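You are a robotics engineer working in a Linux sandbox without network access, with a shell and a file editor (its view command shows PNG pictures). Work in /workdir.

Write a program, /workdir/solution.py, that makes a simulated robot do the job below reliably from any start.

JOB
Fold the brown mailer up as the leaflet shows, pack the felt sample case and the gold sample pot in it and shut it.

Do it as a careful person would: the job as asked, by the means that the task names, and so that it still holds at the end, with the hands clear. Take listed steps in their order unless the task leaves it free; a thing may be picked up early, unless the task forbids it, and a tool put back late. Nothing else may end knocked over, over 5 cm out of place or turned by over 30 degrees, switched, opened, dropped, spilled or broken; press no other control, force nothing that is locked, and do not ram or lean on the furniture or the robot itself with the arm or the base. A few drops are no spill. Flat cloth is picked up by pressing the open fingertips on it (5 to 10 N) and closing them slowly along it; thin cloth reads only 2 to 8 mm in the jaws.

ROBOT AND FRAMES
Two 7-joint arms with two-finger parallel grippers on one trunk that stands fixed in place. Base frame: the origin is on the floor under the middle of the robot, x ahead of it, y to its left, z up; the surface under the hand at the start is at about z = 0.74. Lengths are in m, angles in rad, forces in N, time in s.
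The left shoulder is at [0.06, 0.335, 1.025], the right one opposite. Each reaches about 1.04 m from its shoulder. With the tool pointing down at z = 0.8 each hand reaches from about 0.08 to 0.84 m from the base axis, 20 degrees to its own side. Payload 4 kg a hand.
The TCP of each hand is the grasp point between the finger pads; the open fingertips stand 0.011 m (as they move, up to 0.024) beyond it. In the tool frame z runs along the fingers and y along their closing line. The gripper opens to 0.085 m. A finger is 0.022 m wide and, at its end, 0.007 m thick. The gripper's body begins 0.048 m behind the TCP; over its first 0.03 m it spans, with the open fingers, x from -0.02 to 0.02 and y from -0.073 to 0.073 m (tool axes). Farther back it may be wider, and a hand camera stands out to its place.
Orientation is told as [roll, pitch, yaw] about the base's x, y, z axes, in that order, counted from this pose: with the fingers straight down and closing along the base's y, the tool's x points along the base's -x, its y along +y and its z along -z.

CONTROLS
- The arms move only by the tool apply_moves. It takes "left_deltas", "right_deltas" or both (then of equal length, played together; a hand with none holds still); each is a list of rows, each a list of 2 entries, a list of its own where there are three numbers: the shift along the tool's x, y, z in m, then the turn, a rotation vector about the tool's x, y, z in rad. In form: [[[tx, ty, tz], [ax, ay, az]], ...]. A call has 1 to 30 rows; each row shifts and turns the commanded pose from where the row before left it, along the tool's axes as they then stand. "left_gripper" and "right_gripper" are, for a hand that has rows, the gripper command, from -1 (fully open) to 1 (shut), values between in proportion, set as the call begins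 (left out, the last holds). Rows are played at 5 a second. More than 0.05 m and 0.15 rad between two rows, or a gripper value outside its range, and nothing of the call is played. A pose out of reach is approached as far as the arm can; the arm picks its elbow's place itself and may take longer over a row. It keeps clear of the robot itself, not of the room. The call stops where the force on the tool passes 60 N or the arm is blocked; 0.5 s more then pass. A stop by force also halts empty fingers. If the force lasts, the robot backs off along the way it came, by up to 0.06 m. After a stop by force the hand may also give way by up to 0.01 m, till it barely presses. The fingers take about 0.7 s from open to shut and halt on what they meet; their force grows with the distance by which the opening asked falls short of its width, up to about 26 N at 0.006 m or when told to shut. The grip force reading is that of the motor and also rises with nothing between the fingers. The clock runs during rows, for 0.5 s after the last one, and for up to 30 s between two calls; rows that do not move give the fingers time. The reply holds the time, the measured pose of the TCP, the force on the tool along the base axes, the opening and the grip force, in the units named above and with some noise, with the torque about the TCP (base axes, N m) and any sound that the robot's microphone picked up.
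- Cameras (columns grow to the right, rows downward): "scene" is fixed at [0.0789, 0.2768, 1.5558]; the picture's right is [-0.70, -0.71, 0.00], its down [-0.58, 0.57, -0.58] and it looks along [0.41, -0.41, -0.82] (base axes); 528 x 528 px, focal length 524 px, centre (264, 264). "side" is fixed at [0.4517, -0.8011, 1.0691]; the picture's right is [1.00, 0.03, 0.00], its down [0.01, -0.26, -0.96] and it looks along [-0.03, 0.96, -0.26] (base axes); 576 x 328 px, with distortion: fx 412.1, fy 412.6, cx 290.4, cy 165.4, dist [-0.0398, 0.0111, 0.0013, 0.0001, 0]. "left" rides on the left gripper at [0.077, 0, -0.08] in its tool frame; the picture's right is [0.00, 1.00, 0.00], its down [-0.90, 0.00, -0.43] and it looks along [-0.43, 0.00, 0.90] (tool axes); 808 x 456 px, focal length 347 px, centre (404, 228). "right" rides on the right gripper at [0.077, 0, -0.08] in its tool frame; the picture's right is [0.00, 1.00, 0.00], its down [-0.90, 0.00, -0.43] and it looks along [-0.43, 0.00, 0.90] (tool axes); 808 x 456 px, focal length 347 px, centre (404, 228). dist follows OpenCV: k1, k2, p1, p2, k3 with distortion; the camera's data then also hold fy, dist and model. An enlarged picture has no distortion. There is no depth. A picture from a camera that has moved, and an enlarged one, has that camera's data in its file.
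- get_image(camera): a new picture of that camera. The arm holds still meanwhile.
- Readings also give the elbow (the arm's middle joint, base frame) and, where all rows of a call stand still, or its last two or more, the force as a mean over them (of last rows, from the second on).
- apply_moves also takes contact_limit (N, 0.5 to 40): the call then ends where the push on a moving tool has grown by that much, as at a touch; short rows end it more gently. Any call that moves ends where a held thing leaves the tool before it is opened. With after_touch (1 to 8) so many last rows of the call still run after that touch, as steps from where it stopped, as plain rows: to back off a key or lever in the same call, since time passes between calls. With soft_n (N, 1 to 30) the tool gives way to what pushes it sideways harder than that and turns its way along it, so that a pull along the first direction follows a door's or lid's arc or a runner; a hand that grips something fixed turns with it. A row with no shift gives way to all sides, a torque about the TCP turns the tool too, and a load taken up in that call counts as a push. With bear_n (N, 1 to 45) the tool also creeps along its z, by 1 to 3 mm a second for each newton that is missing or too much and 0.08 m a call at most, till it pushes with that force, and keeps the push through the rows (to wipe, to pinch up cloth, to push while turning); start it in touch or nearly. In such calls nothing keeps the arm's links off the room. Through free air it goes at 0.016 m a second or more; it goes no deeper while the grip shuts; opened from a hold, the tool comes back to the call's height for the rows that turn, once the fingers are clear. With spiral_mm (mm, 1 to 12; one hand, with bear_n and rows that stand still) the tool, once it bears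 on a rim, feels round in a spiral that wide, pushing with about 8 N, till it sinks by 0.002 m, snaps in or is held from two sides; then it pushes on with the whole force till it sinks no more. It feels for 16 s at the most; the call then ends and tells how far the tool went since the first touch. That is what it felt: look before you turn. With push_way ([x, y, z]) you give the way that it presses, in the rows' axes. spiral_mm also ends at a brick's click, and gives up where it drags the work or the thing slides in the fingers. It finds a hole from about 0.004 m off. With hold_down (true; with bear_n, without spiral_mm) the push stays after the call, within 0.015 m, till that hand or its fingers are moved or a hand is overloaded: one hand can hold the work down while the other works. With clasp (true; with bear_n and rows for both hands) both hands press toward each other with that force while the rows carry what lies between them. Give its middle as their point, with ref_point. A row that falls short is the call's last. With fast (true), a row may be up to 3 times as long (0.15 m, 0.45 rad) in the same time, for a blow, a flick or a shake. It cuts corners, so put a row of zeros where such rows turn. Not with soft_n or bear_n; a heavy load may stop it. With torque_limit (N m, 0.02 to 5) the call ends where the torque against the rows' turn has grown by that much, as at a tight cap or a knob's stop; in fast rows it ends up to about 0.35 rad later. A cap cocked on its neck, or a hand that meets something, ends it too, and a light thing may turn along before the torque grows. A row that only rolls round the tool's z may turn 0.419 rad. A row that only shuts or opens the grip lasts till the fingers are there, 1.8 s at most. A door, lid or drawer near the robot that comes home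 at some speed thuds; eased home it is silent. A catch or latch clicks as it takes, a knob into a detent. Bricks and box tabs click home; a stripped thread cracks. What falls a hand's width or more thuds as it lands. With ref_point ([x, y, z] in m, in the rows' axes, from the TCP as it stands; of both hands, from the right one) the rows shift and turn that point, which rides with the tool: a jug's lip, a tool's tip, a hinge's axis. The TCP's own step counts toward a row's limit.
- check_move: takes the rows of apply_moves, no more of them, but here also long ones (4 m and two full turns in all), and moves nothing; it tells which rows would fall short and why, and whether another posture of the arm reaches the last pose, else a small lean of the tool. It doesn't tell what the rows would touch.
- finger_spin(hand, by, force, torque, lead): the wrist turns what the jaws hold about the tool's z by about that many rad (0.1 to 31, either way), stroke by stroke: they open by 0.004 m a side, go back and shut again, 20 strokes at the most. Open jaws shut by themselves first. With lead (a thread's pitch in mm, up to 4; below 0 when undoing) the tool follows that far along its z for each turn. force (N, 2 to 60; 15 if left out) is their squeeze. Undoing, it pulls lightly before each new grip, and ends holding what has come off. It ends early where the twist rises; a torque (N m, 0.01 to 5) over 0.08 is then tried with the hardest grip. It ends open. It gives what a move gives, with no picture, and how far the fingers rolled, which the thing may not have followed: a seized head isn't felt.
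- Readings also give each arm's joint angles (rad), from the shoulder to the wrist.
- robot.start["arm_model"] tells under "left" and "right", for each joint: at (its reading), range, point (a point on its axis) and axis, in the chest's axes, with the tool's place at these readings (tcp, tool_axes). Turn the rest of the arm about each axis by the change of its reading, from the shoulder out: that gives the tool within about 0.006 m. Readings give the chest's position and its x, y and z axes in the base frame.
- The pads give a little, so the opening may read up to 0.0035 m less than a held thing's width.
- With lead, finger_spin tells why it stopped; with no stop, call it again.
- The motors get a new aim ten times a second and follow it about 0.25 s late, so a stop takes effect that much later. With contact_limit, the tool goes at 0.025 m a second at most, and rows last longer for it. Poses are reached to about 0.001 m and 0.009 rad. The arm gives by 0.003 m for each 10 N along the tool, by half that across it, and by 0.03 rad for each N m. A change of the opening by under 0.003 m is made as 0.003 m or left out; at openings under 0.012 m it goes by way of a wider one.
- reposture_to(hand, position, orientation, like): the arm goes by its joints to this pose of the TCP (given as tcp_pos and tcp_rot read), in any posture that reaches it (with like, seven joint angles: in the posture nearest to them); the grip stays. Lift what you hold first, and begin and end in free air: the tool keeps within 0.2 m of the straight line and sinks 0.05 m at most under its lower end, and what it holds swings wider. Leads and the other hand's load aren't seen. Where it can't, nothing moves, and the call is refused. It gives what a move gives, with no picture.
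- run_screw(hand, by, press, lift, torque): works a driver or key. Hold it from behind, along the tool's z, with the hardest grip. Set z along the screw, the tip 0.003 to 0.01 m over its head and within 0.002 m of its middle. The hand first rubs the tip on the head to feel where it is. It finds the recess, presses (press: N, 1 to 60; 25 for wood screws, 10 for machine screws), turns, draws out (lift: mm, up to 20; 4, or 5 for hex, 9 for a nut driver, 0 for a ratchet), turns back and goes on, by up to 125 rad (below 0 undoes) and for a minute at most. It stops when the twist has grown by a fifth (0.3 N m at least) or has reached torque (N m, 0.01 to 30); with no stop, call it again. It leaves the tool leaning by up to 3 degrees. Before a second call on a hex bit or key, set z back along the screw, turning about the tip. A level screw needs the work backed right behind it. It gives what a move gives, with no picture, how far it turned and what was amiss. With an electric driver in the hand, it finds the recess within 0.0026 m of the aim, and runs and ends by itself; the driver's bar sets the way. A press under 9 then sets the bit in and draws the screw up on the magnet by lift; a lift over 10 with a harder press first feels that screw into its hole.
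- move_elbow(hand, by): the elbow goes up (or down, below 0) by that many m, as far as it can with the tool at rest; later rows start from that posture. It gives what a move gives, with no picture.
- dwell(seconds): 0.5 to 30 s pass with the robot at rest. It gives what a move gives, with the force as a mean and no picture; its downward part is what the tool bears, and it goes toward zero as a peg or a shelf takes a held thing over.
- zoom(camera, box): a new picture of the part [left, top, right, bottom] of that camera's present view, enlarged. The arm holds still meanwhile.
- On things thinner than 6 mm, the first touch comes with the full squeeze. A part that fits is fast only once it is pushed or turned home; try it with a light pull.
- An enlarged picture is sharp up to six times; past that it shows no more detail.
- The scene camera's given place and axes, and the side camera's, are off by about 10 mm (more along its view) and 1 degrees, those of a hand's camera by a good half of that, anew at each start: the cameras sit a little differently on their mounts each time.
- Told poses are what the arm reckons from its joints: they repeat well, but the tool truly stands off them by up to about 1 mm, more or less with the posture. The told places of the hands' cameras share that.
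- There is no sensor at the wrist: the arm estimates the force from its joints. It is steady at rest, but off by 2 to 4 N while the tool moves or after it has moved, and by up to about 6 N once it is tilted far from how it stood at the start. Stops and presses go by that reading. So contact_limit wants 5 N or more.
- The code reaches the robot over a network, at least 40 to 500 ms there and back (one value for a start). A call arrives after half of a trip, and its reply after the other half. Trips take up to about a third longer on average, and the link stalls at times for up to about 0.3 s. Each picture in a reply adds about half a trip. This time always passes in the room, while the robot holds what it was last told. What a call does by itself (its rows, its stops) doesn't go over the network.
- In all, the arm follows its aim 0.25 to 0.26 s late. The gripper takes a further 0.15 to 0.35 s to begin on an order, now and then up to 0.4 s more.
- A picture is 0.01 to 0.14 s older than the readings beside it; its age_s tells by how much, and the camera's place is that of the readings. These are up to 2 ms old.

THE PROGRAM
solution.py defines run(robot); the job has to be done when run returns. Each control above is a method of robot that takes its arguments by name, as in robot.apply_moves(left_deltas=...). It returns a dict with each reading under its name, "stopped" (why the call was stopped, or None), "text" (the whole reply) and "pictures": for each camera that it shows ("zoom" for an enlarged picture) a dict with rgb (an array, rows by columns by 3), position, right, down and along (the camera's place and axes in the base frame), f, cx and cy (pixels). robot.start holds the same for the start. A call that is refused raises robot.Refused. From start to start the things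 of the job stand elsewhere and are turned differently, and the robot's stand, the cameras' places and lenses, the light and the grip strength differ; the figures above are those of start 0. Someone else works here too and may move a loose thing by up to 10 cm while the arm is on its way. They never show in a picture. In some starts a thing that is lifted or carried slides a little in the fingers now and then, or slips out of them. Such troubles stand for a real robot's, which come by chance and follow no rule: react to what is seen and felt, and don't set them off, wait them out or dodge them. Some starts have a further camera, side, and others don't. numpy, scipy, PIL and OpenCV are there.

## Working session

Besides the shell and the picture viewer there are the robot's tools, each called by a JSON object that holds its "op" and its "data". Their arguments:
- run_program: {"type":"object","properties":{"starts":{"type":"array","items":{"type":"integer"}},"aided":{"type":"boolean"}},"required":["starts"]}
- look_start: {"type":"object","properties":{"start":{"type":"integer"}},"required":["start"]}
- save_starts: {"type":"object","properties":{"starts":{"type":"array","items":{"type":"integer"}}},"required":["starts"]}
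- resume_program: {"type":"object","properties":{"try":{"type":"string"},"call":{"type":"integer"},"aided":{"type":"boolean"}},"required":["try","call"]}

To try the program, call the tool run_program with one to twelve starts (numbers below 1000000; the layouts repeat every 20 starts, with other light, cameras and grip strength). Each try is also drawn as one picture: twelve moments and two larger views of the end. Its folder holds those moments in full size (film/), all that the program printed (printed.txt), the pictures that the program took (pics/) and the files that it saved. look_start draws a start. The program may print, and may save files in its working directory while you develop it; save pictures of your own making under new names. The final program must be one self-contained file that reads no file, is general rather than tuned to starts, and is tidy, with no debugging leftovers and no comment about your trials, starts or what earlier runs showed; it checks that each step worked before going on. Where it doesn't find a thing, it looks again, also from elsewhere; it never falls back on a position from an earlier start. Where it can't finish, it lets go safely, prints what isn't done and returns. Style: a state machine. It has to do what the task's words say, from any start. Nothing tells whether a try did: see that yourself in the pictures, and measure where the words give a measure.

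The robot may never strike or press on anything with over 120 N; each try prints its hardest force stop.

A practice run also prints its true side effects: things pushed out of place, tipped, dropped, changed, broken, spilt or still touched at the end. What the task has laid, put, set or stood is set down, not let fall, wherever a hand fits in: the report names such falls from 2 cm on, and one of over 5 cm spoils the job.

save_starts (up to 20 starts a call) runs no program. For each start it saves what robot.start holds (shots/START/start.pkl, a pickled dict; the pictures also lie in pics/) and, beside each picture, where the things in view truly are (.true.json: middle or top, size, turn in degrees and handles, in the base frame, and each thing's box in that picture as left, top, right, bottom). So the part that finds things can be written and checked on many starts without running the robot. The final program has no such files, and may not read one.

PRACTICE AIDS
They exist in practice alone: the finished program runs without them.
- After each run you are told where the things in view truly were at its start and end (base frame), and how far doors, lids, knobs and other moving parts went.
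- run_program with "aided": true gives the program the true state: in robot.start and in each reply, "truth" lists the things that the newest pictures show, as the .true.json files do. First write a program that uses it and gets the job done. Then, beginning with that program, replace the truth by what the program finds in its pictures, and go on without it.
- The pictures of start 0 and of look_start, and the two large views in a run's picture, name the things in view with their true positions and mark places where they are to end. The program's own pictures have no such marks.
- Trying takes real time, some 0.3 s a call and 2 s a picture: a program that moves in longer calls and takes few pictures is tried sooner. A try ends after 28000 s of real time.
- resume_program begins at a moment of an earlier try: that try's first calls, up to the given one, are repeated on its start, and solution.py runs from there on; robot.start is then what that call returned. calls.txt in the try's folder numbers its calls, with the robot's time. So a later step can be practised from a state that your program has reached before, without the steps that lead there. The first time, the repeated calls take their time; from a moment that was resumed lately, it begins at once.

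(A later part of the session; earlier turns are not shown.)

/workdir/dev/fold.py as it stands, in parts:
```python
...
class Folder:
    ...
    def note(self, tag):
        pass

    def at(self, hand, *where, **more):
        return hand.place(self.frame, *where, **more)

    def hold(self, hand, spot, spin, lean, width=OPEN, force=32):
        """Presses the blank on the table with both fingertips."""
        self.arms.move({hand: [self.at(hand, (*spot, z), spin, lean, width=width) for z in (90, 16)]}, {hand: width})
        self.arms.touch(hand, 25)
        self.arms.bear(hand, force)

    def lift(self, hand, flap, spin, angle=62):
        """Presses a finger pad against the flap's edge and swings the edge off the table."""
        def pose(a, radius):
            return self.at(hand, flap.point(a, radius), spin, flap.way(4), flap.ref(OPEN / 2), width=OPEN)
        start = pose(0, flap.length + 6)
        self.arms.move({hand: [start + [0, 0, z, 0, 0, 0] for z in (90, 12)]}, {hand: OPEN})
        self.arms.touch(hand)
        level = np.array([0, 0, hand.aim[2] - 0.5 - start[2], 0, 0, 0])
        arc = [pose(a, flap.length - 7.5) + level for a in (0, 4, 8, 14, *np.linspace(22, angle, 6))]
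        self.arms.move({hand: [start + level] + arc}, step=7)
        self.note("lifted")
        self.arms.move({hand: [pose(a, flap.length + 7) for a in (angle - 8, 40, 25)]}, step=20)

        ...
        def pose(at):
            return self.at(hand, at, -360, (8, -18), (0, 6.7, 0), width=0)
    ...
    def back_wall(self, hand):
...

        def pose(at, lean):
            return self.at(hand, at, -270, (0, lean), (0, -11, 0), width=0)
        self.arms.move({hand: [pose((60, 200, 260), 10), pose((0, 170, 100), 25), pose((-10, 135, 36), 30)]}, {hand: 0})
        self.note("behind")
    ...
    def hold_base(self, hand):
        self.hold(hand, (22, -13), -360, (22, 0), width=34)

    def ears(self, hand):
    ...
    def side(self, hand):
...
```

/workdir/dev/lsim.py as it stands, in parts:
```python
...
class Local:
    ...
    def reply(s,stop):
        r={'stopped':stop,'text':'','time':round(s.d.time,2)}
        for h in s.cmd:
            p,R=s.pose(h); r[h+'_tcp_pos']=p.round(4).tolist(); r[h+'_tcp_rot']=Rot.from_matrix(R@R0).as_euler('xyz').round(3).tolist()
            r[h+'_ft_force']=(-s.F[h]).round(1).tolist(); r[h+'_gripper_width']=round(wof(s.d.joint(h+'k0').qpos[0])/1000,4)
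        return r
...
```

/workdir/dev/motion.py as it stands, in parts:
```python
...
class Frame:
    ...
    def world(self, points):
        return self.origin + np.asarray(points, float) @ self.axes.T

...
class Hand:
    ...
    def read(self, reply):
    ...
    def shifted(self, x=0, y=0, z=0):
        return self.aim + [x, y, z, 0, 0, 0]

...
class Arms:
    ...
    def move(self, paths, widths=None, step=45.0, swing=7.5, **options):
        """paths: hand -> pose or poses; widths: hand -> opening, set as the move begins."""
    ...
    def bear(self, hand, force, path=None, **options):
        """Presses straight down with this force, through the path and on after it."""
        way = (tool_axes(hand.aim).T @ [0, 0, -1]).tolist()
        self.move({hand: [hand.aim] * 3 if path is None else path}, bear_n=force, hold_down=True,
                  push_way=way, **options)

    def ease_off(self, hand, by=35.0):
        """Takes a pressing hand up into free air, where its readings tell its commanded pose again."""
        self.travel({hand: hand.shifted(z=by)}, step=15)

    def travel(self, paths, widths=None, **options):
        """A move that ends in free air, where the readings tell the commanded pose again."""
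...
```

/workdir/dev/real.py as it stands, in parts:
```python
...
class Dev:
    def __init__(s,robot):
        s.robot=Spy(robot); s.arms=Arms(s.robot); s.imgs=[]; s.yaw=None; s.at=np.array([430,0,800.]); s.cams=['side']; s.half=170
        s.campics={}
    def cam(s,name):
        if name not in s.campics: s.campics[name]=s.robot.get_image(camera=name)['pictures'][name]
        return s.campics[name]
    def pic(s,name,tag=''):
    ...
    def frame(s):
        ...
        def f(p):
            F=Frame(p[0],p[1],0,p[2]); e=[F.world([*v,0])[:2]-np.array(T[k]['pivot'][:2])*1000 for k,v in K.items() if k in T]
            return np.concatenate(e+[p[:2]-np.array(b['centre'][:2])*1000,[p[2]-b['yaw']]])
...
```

View /workdir/t.png

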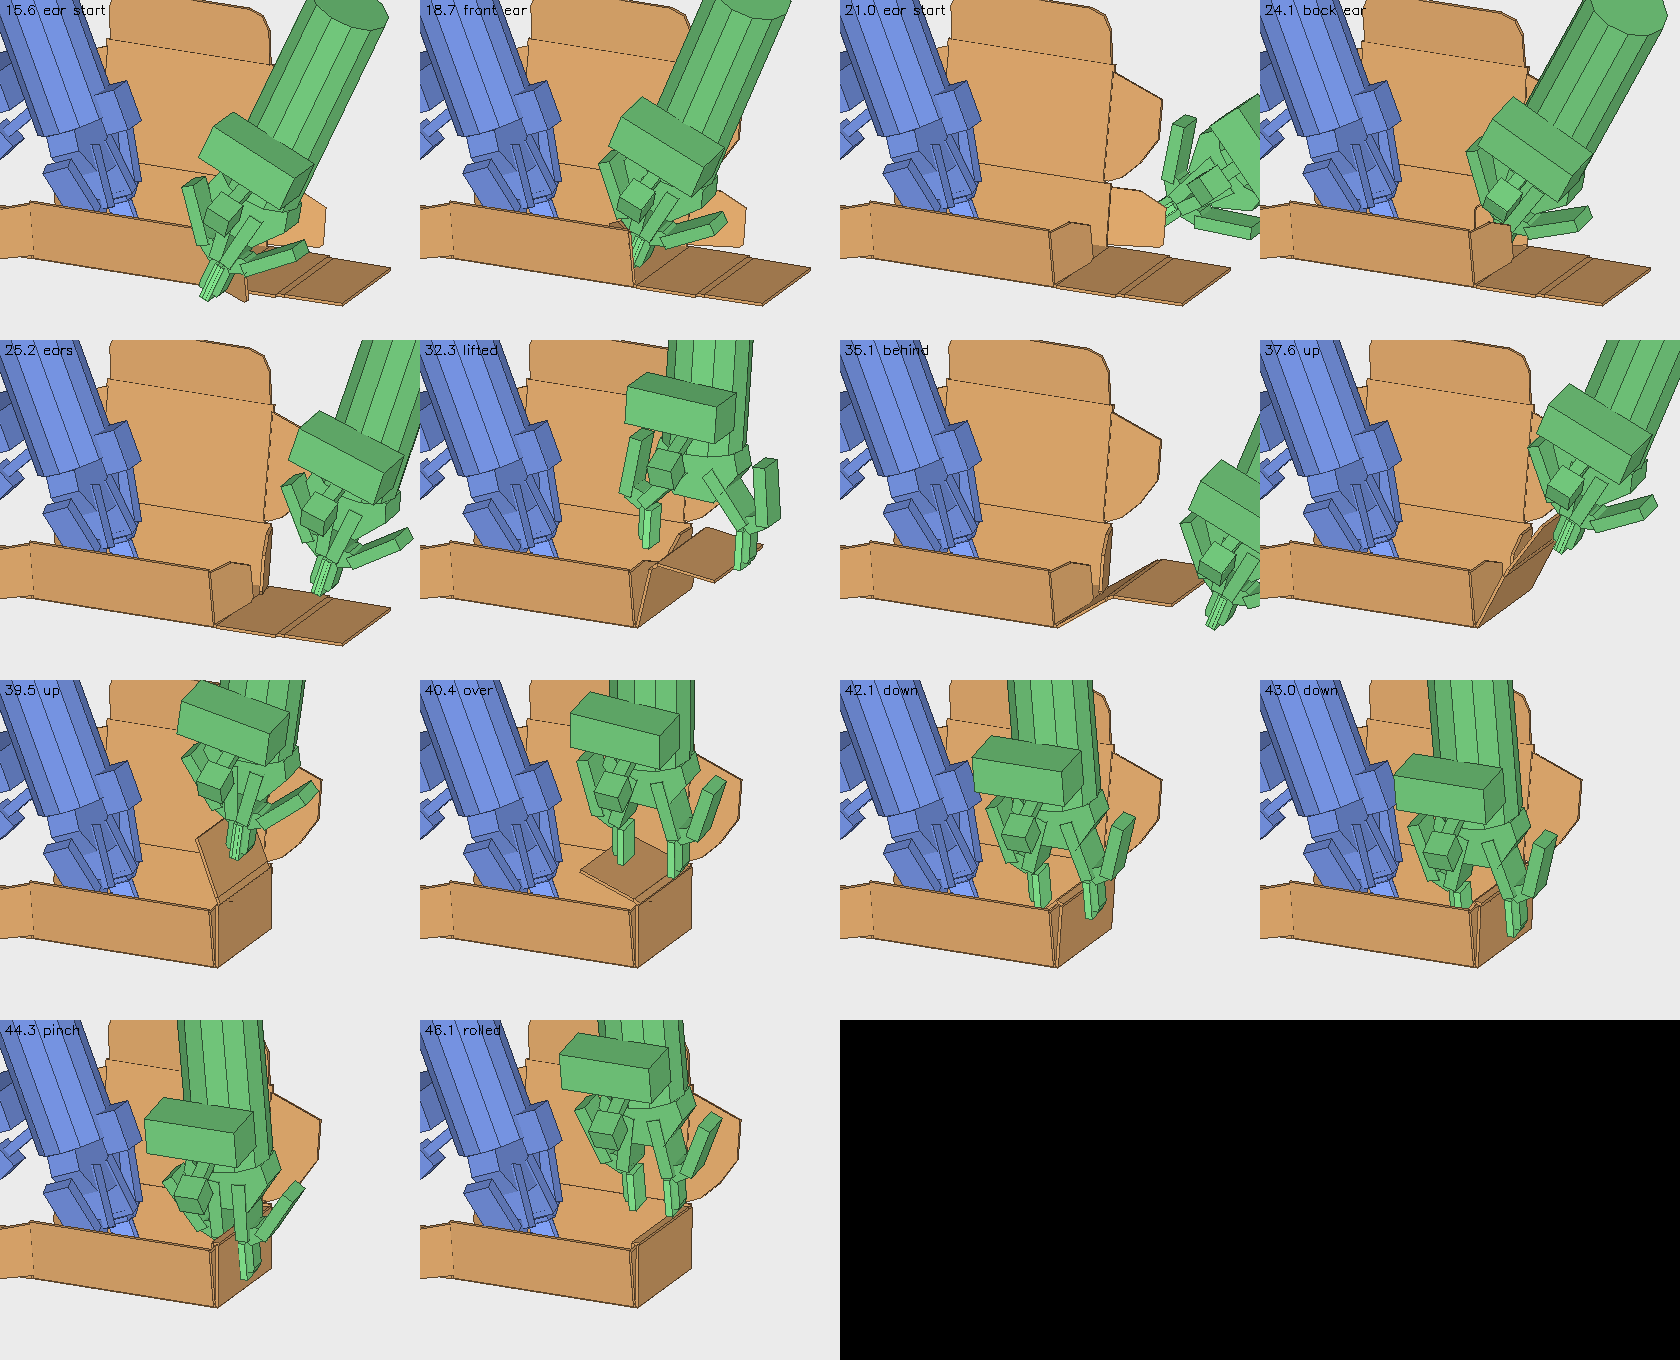

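```bash
cd /workdir; python3 - <<'E'
s=open('/workdir/dev/real.py').read()
s=s.replace("        s.campics={}\n","""        s.campics={}
        for h in s.arms.hands:
            est=-180-h.side*np.degrees(2.44-s.arms.reply[h.name+'_joint angles'][6]); h.aim[3]+=360*round((est-h.aim[3])/360); h.pose[3]=h.aim[3]
""")
open('/workdir/dev/real.py','w').write(s)
s=open('/workdir/dev/fold.py').read()
s=s.replace("""        def pose(at, lean):
            return self.at(hand, at, -90, lean, width=0)
""","""        def pose(at, lean):
            return self.at(hand, at, np.interp(at[1], (-60, 0), (-125, -100)), lean, width=0)
""")
s=s.replace("self.hold(hand, (22, -13), -360, (22, 0), width=34)","self.hold(hand, (22, -5), -360, (22, 0), width=30)")
s=s.replace("self.arms.move({hand: [self.at(hand, (*spot, z)","self.arms.travel({hand: [self.at(hand, (*spot, z)").replace("self.arms.move({hand: [start + [0, 0, z","self.arms.travel({hand: [start + [0, 0, z")
open('/workdir/dev/fold.py','w').write(s)
E
cat > dev/t1.py <<'E'
def trial(d,f,A,L,R):
    f.frame=d.frame()
    A.ease_off(L,45)
    A.travel({R:[f.at(R,(200,130,120),-270,(20,10)),f.at(R,(220,0,150),-125,(20,0))],L:[f.at(L,(150,-5,110),-360,(22,0)),f.at(L,(40,-5,110),-360,(22,0))]},{L:30})
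    f.hold_base(L)
    A.bear(L,15); A.bear(L,15,L.shifted(x=65),step=12); A.ease_off(L); f.frame=d.frame(); f.hold_base(L); d.at=f.frame.world((110,0,70)); d.half=120; d.note('hold')
    f.ears(R); f.note('ears'); f.side(R)
E
cat dev/motion.py dev/fold.py dev/real.py dev/t1.py > solution.py
```

```text
(no output)
```

{"op": "resume_program", "data": {"try": "021_start14", "call": 62, "aided": true}}

```text
start 14: the program ran to its end; ended at 155 s after 53 calls; force stops 3, the hardest at 93 N; side effects: none; picture: runs/022_start14/film.png
truly, at the start (base frame, m): brown mailer middle [0.466, -0.018, 0.741], turned -97.0 degrees; felt sample case middle [0.491, 0.345, 0.748], turned 49.0 degrees; brown mailer inside top [0.47, -0.018, 0.743], turned -97.0 degrees; gold sample pot middle [0.426, -0.306, 0.748], turned 153.0 degrees; brown mailer left inner wall middle [0.488, 0.169, 0.741], turned to 0.0 degrees (shut 90.0, open 0.0); brown mailer left wall top middle [0.484, 0.137, 0.741], turned to 0.0 degrees (shut 90.0, open 0.0); brown mailer left outer wall middle [0.481, 0.105, 0.741], turned to -0.0 degrees (shut 90.0, open 0.0); brown mailer left back ear middle [0.564, 0.087, 0.741], turned to 0.0 degrees (shut 90.0, open 0.0); brown mailer left front ear middle [0.396, 0.106, 0.741], turned to -0.0 degrees (shut 90.0, open 0.0); brown mailer left lid wing middle [0.649, 0.066, 0.741], turned to 0.0 degrees (shut 90.0, open 0.0); brown mailer right inner wall middle [0.445, -0.205, 0.741], turned to 0.0 degrees (shut 90.0, open 0.0); brown mailer right wall top middle [0.448, -0.172, 0.741], turned to 0.0 degrees (shut 90.0, open 0.0); brown mailer back wall middle [0.552, -0.028, 0.741], turned to -0.0 degrees (shut 90.0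, open 0.0); brown mailer right outer wall middle [0.452, -0.14, 0.741], turned to -0.0 degrees (shut 90.0, open 0.0); brown mailer right back ear middle [0.537, -0.141, 0.741], turned to 0.0 degrees (shut 90.0, open 0.0); brown mailer front wall middle [0.381, -0.008, 0.741], turned to 0.0 degrees (shut 90.0, open 0.0)
truly, at the end (base frame, m): brown mailer middle [0.368, 0.007, 0.742], turned -82.0 degrees; felt sample case middle [0.491, 0.345, 0.748], turned 49.0 degrees; brown mailer inside top [0.372, 0.007, 0.743], turned -82.0 degrees; gold sample pot middle [0.426, -0.306, 0.748], turned 153.0 degrees; brown mailer back wall middle [0.437, 0.017, 0.768], turned to 63.2 degrees (shut 90.0, open 0.0); brown mailer front wall middle [0.305, -0.002, 0.77], turned to 75.9 degrees (shut 90.0, open 0.0); brown mailer right front ear middle [0.323, -0.116, 0.769], turned to 2.1 degrees (shut 90.0, open 0.0); brown mailer right outer wall middle [0.386, -0.115, 0.741], turned to -0.0 degrees (shut 90.0, open 0.0); brown mailer left back ear middle [0.421, 0.13, 0.766], turned to -1.3 degrees (shut 90.0, open 0.0); brown mailer left outer wall middle [0.351, 0.128, 0.742], turned to 0.8 degrees (shut 90.0, open 0.0); brown mailer lid middle [0.475, 0.022, 0.843], turned to -0.0 degrees (shut 90.0, open 0.0); brown mailer right wall top middle [0.39, -0.148, 0.742], turned to 1.3 degrees (shut 90.0, open 0.0); brown mailer right back ear middle [0.453, -0.097, 0.767], turned to -0.3 degrees (shut 90.0, open 0.0); brown mailer left front ear middle [0.283, 0.109, 0.767], turned to -16.2 degrees (shut 90.0, open 0.0); brown mailer right lid wing middle [0.49, -0.08, 0.844], turned to 0.8 degrees (shut 90.0, open 0.0); brown mailer right inner wall middle [0.395, -0.179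, 0.743], turned to 0.6 degrees (shut 90.0, open 0.0)
truly, parts that move: brown mailer left inner wall turns from 90 (shut) to 0 (open) degrees: 0 at the start, 0 to 1.8 on the way, 0.4 at the end; brown mailer left wall top turns from 90 (shut) to 0 (open) degrees: 0 at the start, -1 to 1.6 on the way, 0.2 at the end; brown mailer left outer wall turns from 90 (shut) to 0 (open) degrees: -0 at the start, -3.2 to 1.9 on the way, 0.8 at the end; brown mailer left back ear turns from 90 (shut) to 0 (open) degrees: 0 at the start, -10.2 to 0.3 on the way, -1.3 at the end; brown mailer left front ear turns from 90 (shut) to 0 (open) degrees: -0 at the start, -27.2 to 0.1 on the way, -16.2 at the end; brown mailer left lid wing turns from 90 (shut) to 0 (open) degrees: 0 at the start, 0 to 0.3 on the way, 0.3 at the end; brown mailer right inner wall turns from 90 (shut) to 0 (open) degrees: 0 at the start, 0 to 0.6 on the way, 0.6 at the end; brown mailer right wall top turns from 90 (shut) to 0 (open) degrees: 0 at the start, 0 to 5.5 on the way, 1.3 at the end
 is now the measured one
ear start #26 t122 [0.38, -0.007, 0.741] -91.0 0 back65 front74 lfe-16 rfe-11 L[-2,3,4]w30e[0,0,0] R[-3,-4,7]w0e[0,0,0]
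  # 27 stops so far: 2, the hardest at 93 N
  # 27 stopped in row 5 (right hand): the force on the tool passed its limit at 62 N (the readings are from after the stop); the commanded pose is now the measured one
back ear  #28 t124 [0.375, -0.003, 0.742] -88.0 0 back64 front97 lfe-16 rfe14 L[0,1,0]w30e[0,0,0] R[0,-2,7]w0e[0,0,0]
  # 29 stops so far: 3, the hardest at 93 N
  # 29 stopped in row 3 (right hand): the force on the tool passed its limit at 60 N (the readings are from after the stop); the commanded pose is now the measured one
ears      #30 t126 [0.366, 0.005, 0.745] -83.0 2 back64 front122 lfe-16 rfe15 rout-8 rtop6 L[0,1,1]w30e[0,0,0] R[-3,-2,6]w0e[0,0,0]
  # 31 stops so far: 3, the hardest at 93 N
  # 32 stops so far: 3, the hardest at 93 N
  # 33 stops so far: 3, the hardest at 93 N
  # 34 stops so far: 3, the hardest at 93 N
lifted    #35 t136 [0.368, 0.007, 0.742] -82.0 0 back63 front76 lfe-16 rfe2 L[0,1,0]w30e[0,0,0] R[-1,-2,0]w85e[0,-1,0]
  # 36 stops so far: 3, the hardest at 93 N
  # 37 stops so far: 3, the hardest at 93 N
behind    #38 t140 [0.368, 0.007, 0.742] -82.0 0 back63 front76 lfe-16 rfe2 L[0,1,0]w30e[0,0,0] R[-3,0,0]w0e[-1,0,0]
  # 39 stops so far: 3, the hardest at 93 N
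up        #40 t142 [0.368, 0.007, 0.742] -82.0 0 back63 front76 lfe-16 rfe2 L[0,1,1]w30e[0,0,0] R[-2,-1,-1]w0e[0,0,-1]
  # 41 stops so far: 3, the hardest at 93 N
up        #42 t145 [0.368, 0.007, 0.742] -82.0 0 back63 front76 lfe-16 rfe2 L[-1,0,0]w30e[0,0,0] R[0,0,0]w0e[0,0,0]
  # 43 stops so far: 3, the hardest at 93 N
over      #44 t147 [0.368, 0.007, 0.742] -82.0 0 back63 front76 lfe-16 rfe2 L[0,1,0]w30e[0,0,0] R[-1,-3,-1]w44e[0,0,0]
  # 45 stops so far: 3, the hardest at 93 N
down      #46 t149 [0.368, 0.007, 0.742] -82.0 0 back63 front76 lfe-16 rfe2 L[0,0,0]w30e[0,0,0] R[-1,-1,-1]w44e[0,0,0]
  # 47 stops so far: 3, the hardest at 93 N
down      #48 t150 [0.368, 0.007, 0.742] -82.0 0 back63 front76 lfe-16 rfe2 L[0,1,0]w30e[0,0,0] R[1,-1,-1]w44e[0,0,-1]
  # 49 stops so far: 3, the hardest at 93 N
pinch     #50 t152 [0.368, 0.007, 0.742] -82.0 0 back63 front76 lfe-16 rfe2 L[0,0,0]w30e[0,0,0] R[2,-1,-1]w0e[0,0,-1]
  # 51 stops so far: 3, the hardest at 93 N
  # 52 stops so far: 3, the hardest at 93 N
rolled    #53 t155 [0.368, 0.007, 0.742] -82.0 0 back63 front76 lfe-16 rfe2 L[-1,1,0]w30e[0,0,0] R[0,0,-1]w30e[0,-1,0]
```

```bash
cd /workdir; cut -c1-250 runs/022_start14/printed.txt | head -16
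```

```text
frame [365.6  -6.3 -90.3]
  # 10 stopped in row 3 (left hand): the held thing left the tool; the commanded pose is now the measured one
frame [378.5  -8.  -91.4]
hold      #18 t113 [0.378, -0.008, 0.741] -91.0 0 back66 front74 lfe-16 rfe-16 L[-4,5,32]w31e[0,0,-1] R[-2,-1,0]w0e[0,0,0]
  # 19 right hand out of reach, approached as far as the arm can: row 5 (row 5: joint 4 at its end (1 is at the shoulder); short by 0.009 m and 0.0 rad)
  # 20 right hand out of reach, approached as far as the arm can: row 1 (row 1: joint 4 at its end (1 is at the shoulder); short by 0.032 m and 0.0 rad)
  # 21 right hand out of reach, approached as far as the arm can: row 1 (row 1: joint 4 at its end (1 is at the shoulder); short by 0.031 m and 0.0 rad)
ear start #22 t119 [0.379, -0.008, 0.741] -91.0 0 back66 front74 lfe-16 rfe-16 L[-5,4,32]w31e[0,0,-1] R[0,0,0]w0e[0,0,0]
  # 23 right hand out of reach, approached as far as the arm can: row 1 (row 1: joint 4 at its end (1 is at the shoulder); short by 0.013 m and 0.017 rad)
front ear #24 t120 [0.379, -0.008, 0.741] -91.0 0 back66 front74 lfe-16 rfe-16 L[-4,4,32]w31e[0,0,-1] R[0,-1,1]w0e[0,0,0]
  # 25 stops so far: 1, the hardest at 93 N
  # 25 stopped in row 3 (right hand): the force on the tool passed its limit at 93 N (the readings are from after the stop); the commanded pose is now the measured one
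ear start #26 t122 [0.38, -0.007, 0.741] -91.0 0 back65 front74 lfe-16 rfe-11 L[-2,3,4]w30e[0,0,0] R[-3,-4,7]w0e[0,0,0]
  # 27 stops so far: 2, the hardest at 93 N
  # 27 stopped in row 5 (right hand): the force on the tool passed its limit at 62 N (the readings are from after the stop); the commanded pose is now the measured one
back ear  #28 t124 [0.375, -0.003, 0.742] -88.0 0 back64 front97 lfe-16 rfe14 L[0,1,0]w30e[0,0,0] R[0,-2,7]w0e[0,0,0]
```

View /workdir/runs/022_start14/sheet.png

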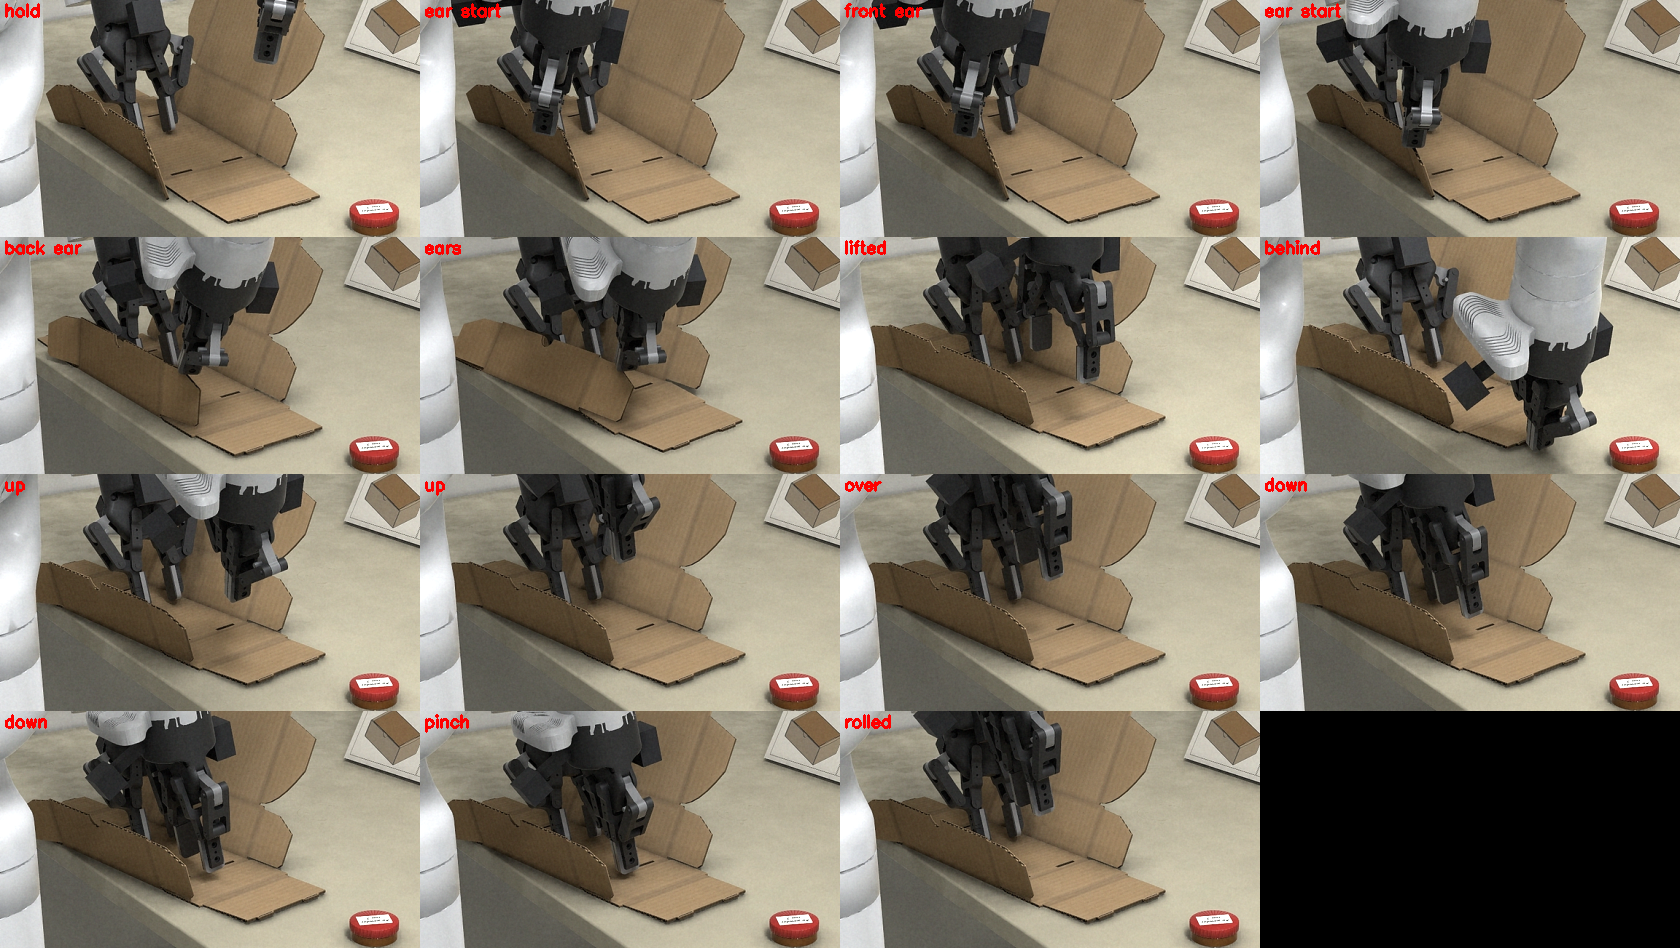

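```bash
cd /workdir; ls; ls dev runs; wc -l dev/*.py; cat dev/motion.py
```

```text
dev
m0.png
m1.png
pics
runs
shots
solution.py
start0
t.png
dev:
base.py
e1.py
e2.py
e3.py
e4.py
fold.py
geo.py
handpics.py
ik.py
l1.py
l2.py
lay.py
lrun.py
lsim.py
motion.py
real.py
rect.py
rect2.py
t1.py
true_poses.npy

runs:
002_start14
003_start14
004_start14
005_start14
006_start14
007_start14
008_start14
009_start14
010_start14
011_start14
012_start14
013_start14
014_start14
015_start14
016_start14
017_start14
018_start14
019_start0
020_start14
021_start14
022_start14
   72 dev/base.py
   30 dev/e1.py
   17 dev/e2.py
   20 dev/e3.py
   26 dev/e4.py
  153 dev/fold.py
   28 dev/geo.py
   17 dev/handpics.py
   26 dev/ik.py
   10 dev/l1.py
    7 dev/l2.py
   21 dev/lay.py
   20 dev/lrun.py
  201 dev/lsim.py
  173 dev/motion.py
   61 dev/real.py
   19 dev/rect.py
   21 dev/rect2.py
    7 dev/t1.py
  929 total
import numpy as np
import cv2
from scipy.spatial.transform import Rotation

FINGERS_DOWN = np.diag([-1.0, 1.0, -1.0])
OPEN = 85.0


def sin(a):
    return np.sin(np.radians(a))


def cos(a):
    return np.cos(np.radians(a))


def turn(vector_deg):
    return Rotation.from_rotvec(np.array(vector_deg, float), degrees=True).as_matrix()


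def leaning(lean):
    """The rotation that tips an upright hand's wrist toward +x and +y by these angles."""
    return turn([-lean[1], lean[0], 0])


def tip_length(width):
    """How far the fingertips stand beyond the TCP at this opening."""
    return np.sqrt(57.5 ** 2 - (37 - (85.4 - width) / 2) ** 2) - 33


def tool_axes(pose):
    """A pose is x, y, z (mm), the bearing of the hand's camera and the hand's lean (degrees)."""
    return leaning(pose[4:6]) @ turn([0, 0, pose[3] + 180]) @ FINGERS_DOWN


class Frame:
    """A level frame on the table: origin (mm, base frame) and heading of its x axis."""

    def __init__(self, x, y, z, yaw):
        self.origin, self.yaw = np.array([x, y, z], float), yaw
        self.axes = turn([0, 0, yaw])

    def world(self, points):
        return self.origin + np.asarray(points, float) @ self.axes.T

    def local(self, points):
        return (np.asarray(points, float) - self.origin) @ self.axes


class Hand:
    """One gripper. Its moves are written for the right hand; the left one mirrors them."""

    def __init__(self, name):
        self.name, self.side = name, 1 if name == "right" else -1
        self.aim = np.array([0, 0, 0, -180.0, 0, 0])
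        self.pose, self.force = self.aim.copy(), np.zeros(3)
        self.width = self.opening = OPEN

    def read(self, reply):
        axes = Rotation.from_euler("xyz", reply[self.name + "_tcp_rot"]).as_matrix()
        up = axes[:, 2]
        lean = up[:2] * np.degrees(np.arctan2(np.hypot(*up[:2]), up[2])) / max(np.hypot(*up[:2]), 1e-9)
        level = leaning(lean).T @ axes
        spin = np.degrees(np.arctan2(level[1, 0], level[0, 0])) - 180
        spin += 360 * round((self.aim[3] - spin) / 360)
        self.pose = np.array([*np.array(reply[self.name + "_tcp_pos"]) * 1000, spin, *lean])
        self.force = np.array(reply[self.name + "_ft_force"])
        self.opening = reply[self.name + "_gripper_width"] * 1000

    def place(self, frame, at, spin, lean=(0, 0), ref=(0, 0, 0), width=None):
        """The pose that puts the point `ref` (from between the fingertips, hand upright) at `at`."""
        flip = np.array([self.side, 1, 1])
        lean = np.array(lean) * flip[:2]
        spin = spin if self.side > 0 else -180 - spin
        reach = np.array(ref) * flip - [0, 0, tip_length(self.width if width is None else width)]
        tcp = frame.world(np.array(at) * flip - leaning(lean) @ reach)
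        return np.array([*tcp, spin + frame.yaw, *(frame.axes[:2, :2] @ lean)])

    def shifted(self, x=0, y=0, z=0):
        return self.aim + [x, y, z, 0, 0, 0]

    def drawn_back(self, by):
        return self.shifted(*(-by * tool_axes(self.aim)[:, 2]))


class Arms:
    """Plays paths of poses as rows and keeps track of what was commanded."""

    def __init__(self, robot):
        self.robot = robot
        self.left, self.right = Hand("left"), Hand("right")
        self.hands = self.left, self.right
        self.take(robot.start if "left_tcp_pos" in robot.start else robot.dwell(seconds=0.5))
        for hand in self.hands:
            hand.aim, hand.width = hand.pose.copy(), min(hand.opening, OPEN)

    def other(self, hand):
        return self.left if hand is self.right else self.right

    def take(self, reply):
        self.reply = reply
        for hand in self.hands:
            hand.read(reply)

    @staticmethod
    def steps(start, poses, step, swing):
        path = []
        for pose in poses:
            change = pose - start
            angle = Rotation.from_matrix(tool_axes(start).T @ tool_axes(pose)).magnitude()
            angle = max(np.degrees(angle), abs(change[3]) + 0.3 * np.hypot(*change[4:]))
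            n = int(max(np.linalg.norm(change[:3]) / step, angle / swing)) + 1
            path += [start + change * (i + 1) / n for i in range(n)]
            start = pose
        return path

    def move(self, paths, widths=None, step=45.0, swing=7.5, **options):
        """paths: hand -> pose or poses; widths: hand -> opening, set as the move begins."""
        widths = dict(widths or {})
        paths = {**{hand: hand.aim for hand in widths}, **paths}
        paths = {h: self.steps(h.aim, np.reshape(p, (-1, 6)), step, swing) for h, p in paths.items()}
        count = max(len(path) for path in paths.values())
        for hand, width in widths.items():
            count = max(count, 1 + int(abs(width - hand.width) / 25))
        for path in paths.values():
            path += [path[-1]] * (count - len(path))
        for first in range(0, count, 30):
            call = dict(options)
            for hand, path in paths.items():
                rows = []
                for pose in path[first:first + 30]:
                    axes = tool_axes(hand.aim)
                    rows.append([(axes.T @ (pose - hand.aim)[:3] / 1000).tolist(),
                                 Rotation.from_matrix(axes.T @ tool_axes(pose)).as_rotvec().tolist()])
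                    hand.aim = pose
                call[hand.name + "_deltas"] = rows
                if hand in widths:
                    hand.width = widths.pop(hand)
                    call[hand.name + "_gripper"] = float(np.clip(1 - 2 * hand.width / OPEN, -1, 1))
            self.take(self.robot.apply_moves(**call))
            for hand in self.hands:
                if self.reply["stopped"] or f"{hand.name} hand out of reach" in self.reply["text"]:
                    hand.aim = hand.pose.copy()
            if self.reply["stopped"]:
                return False
        return True

    def touch(self, hand, depth=20.0, limit=6.0):
        """Lowers the hand till it touches; tells whether it did."""
        return not self.move({hand: hand.shifted(z=-depth)}, step=3.0, contact_limit=limit)

    def bear(self, hand, force, path=None, **options):
        """Presses straight down with this force, through the path and on after it."""
        way = (tool_axes(hand.aim).T @ [0, 0, -1]).tolist()
        self.move({hand: [hand.aim] * 3 if path is None else path}, bear_n=force, hold_down=True,
                  push_way=way, **options)

    def ease_off(self, hand, by=35.0):
        """Takes a pressing hand up into free air, where its readings tell its commanded pose again."""
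        self.travel({hand: hand.shifted(z=by)}, step=15)

    def travel(self, paths, widths=None, **options):
        """A move that ends in free air, where the readings tell the commanded pose again."""
        goals = {hand: np.reshape(poses, (-1, 6))[-1] for hand, poses in paths.items()}
        self.move(paths, widths, **options)
        for _ in range(2):
            missed = {hand: goal for hand, goal in goals.items() if np.linalg.norm((hand.pose - goal)[:3]) > 1.8}
            if not missed:
                return True
            for hand in missed:
                hand.aim = hand.pose.copy()
            self.move(missed)
        return all(np.linalg.norm((hand.pose - goal)[:3]) < 4 for hand, goal in goals.items())
```

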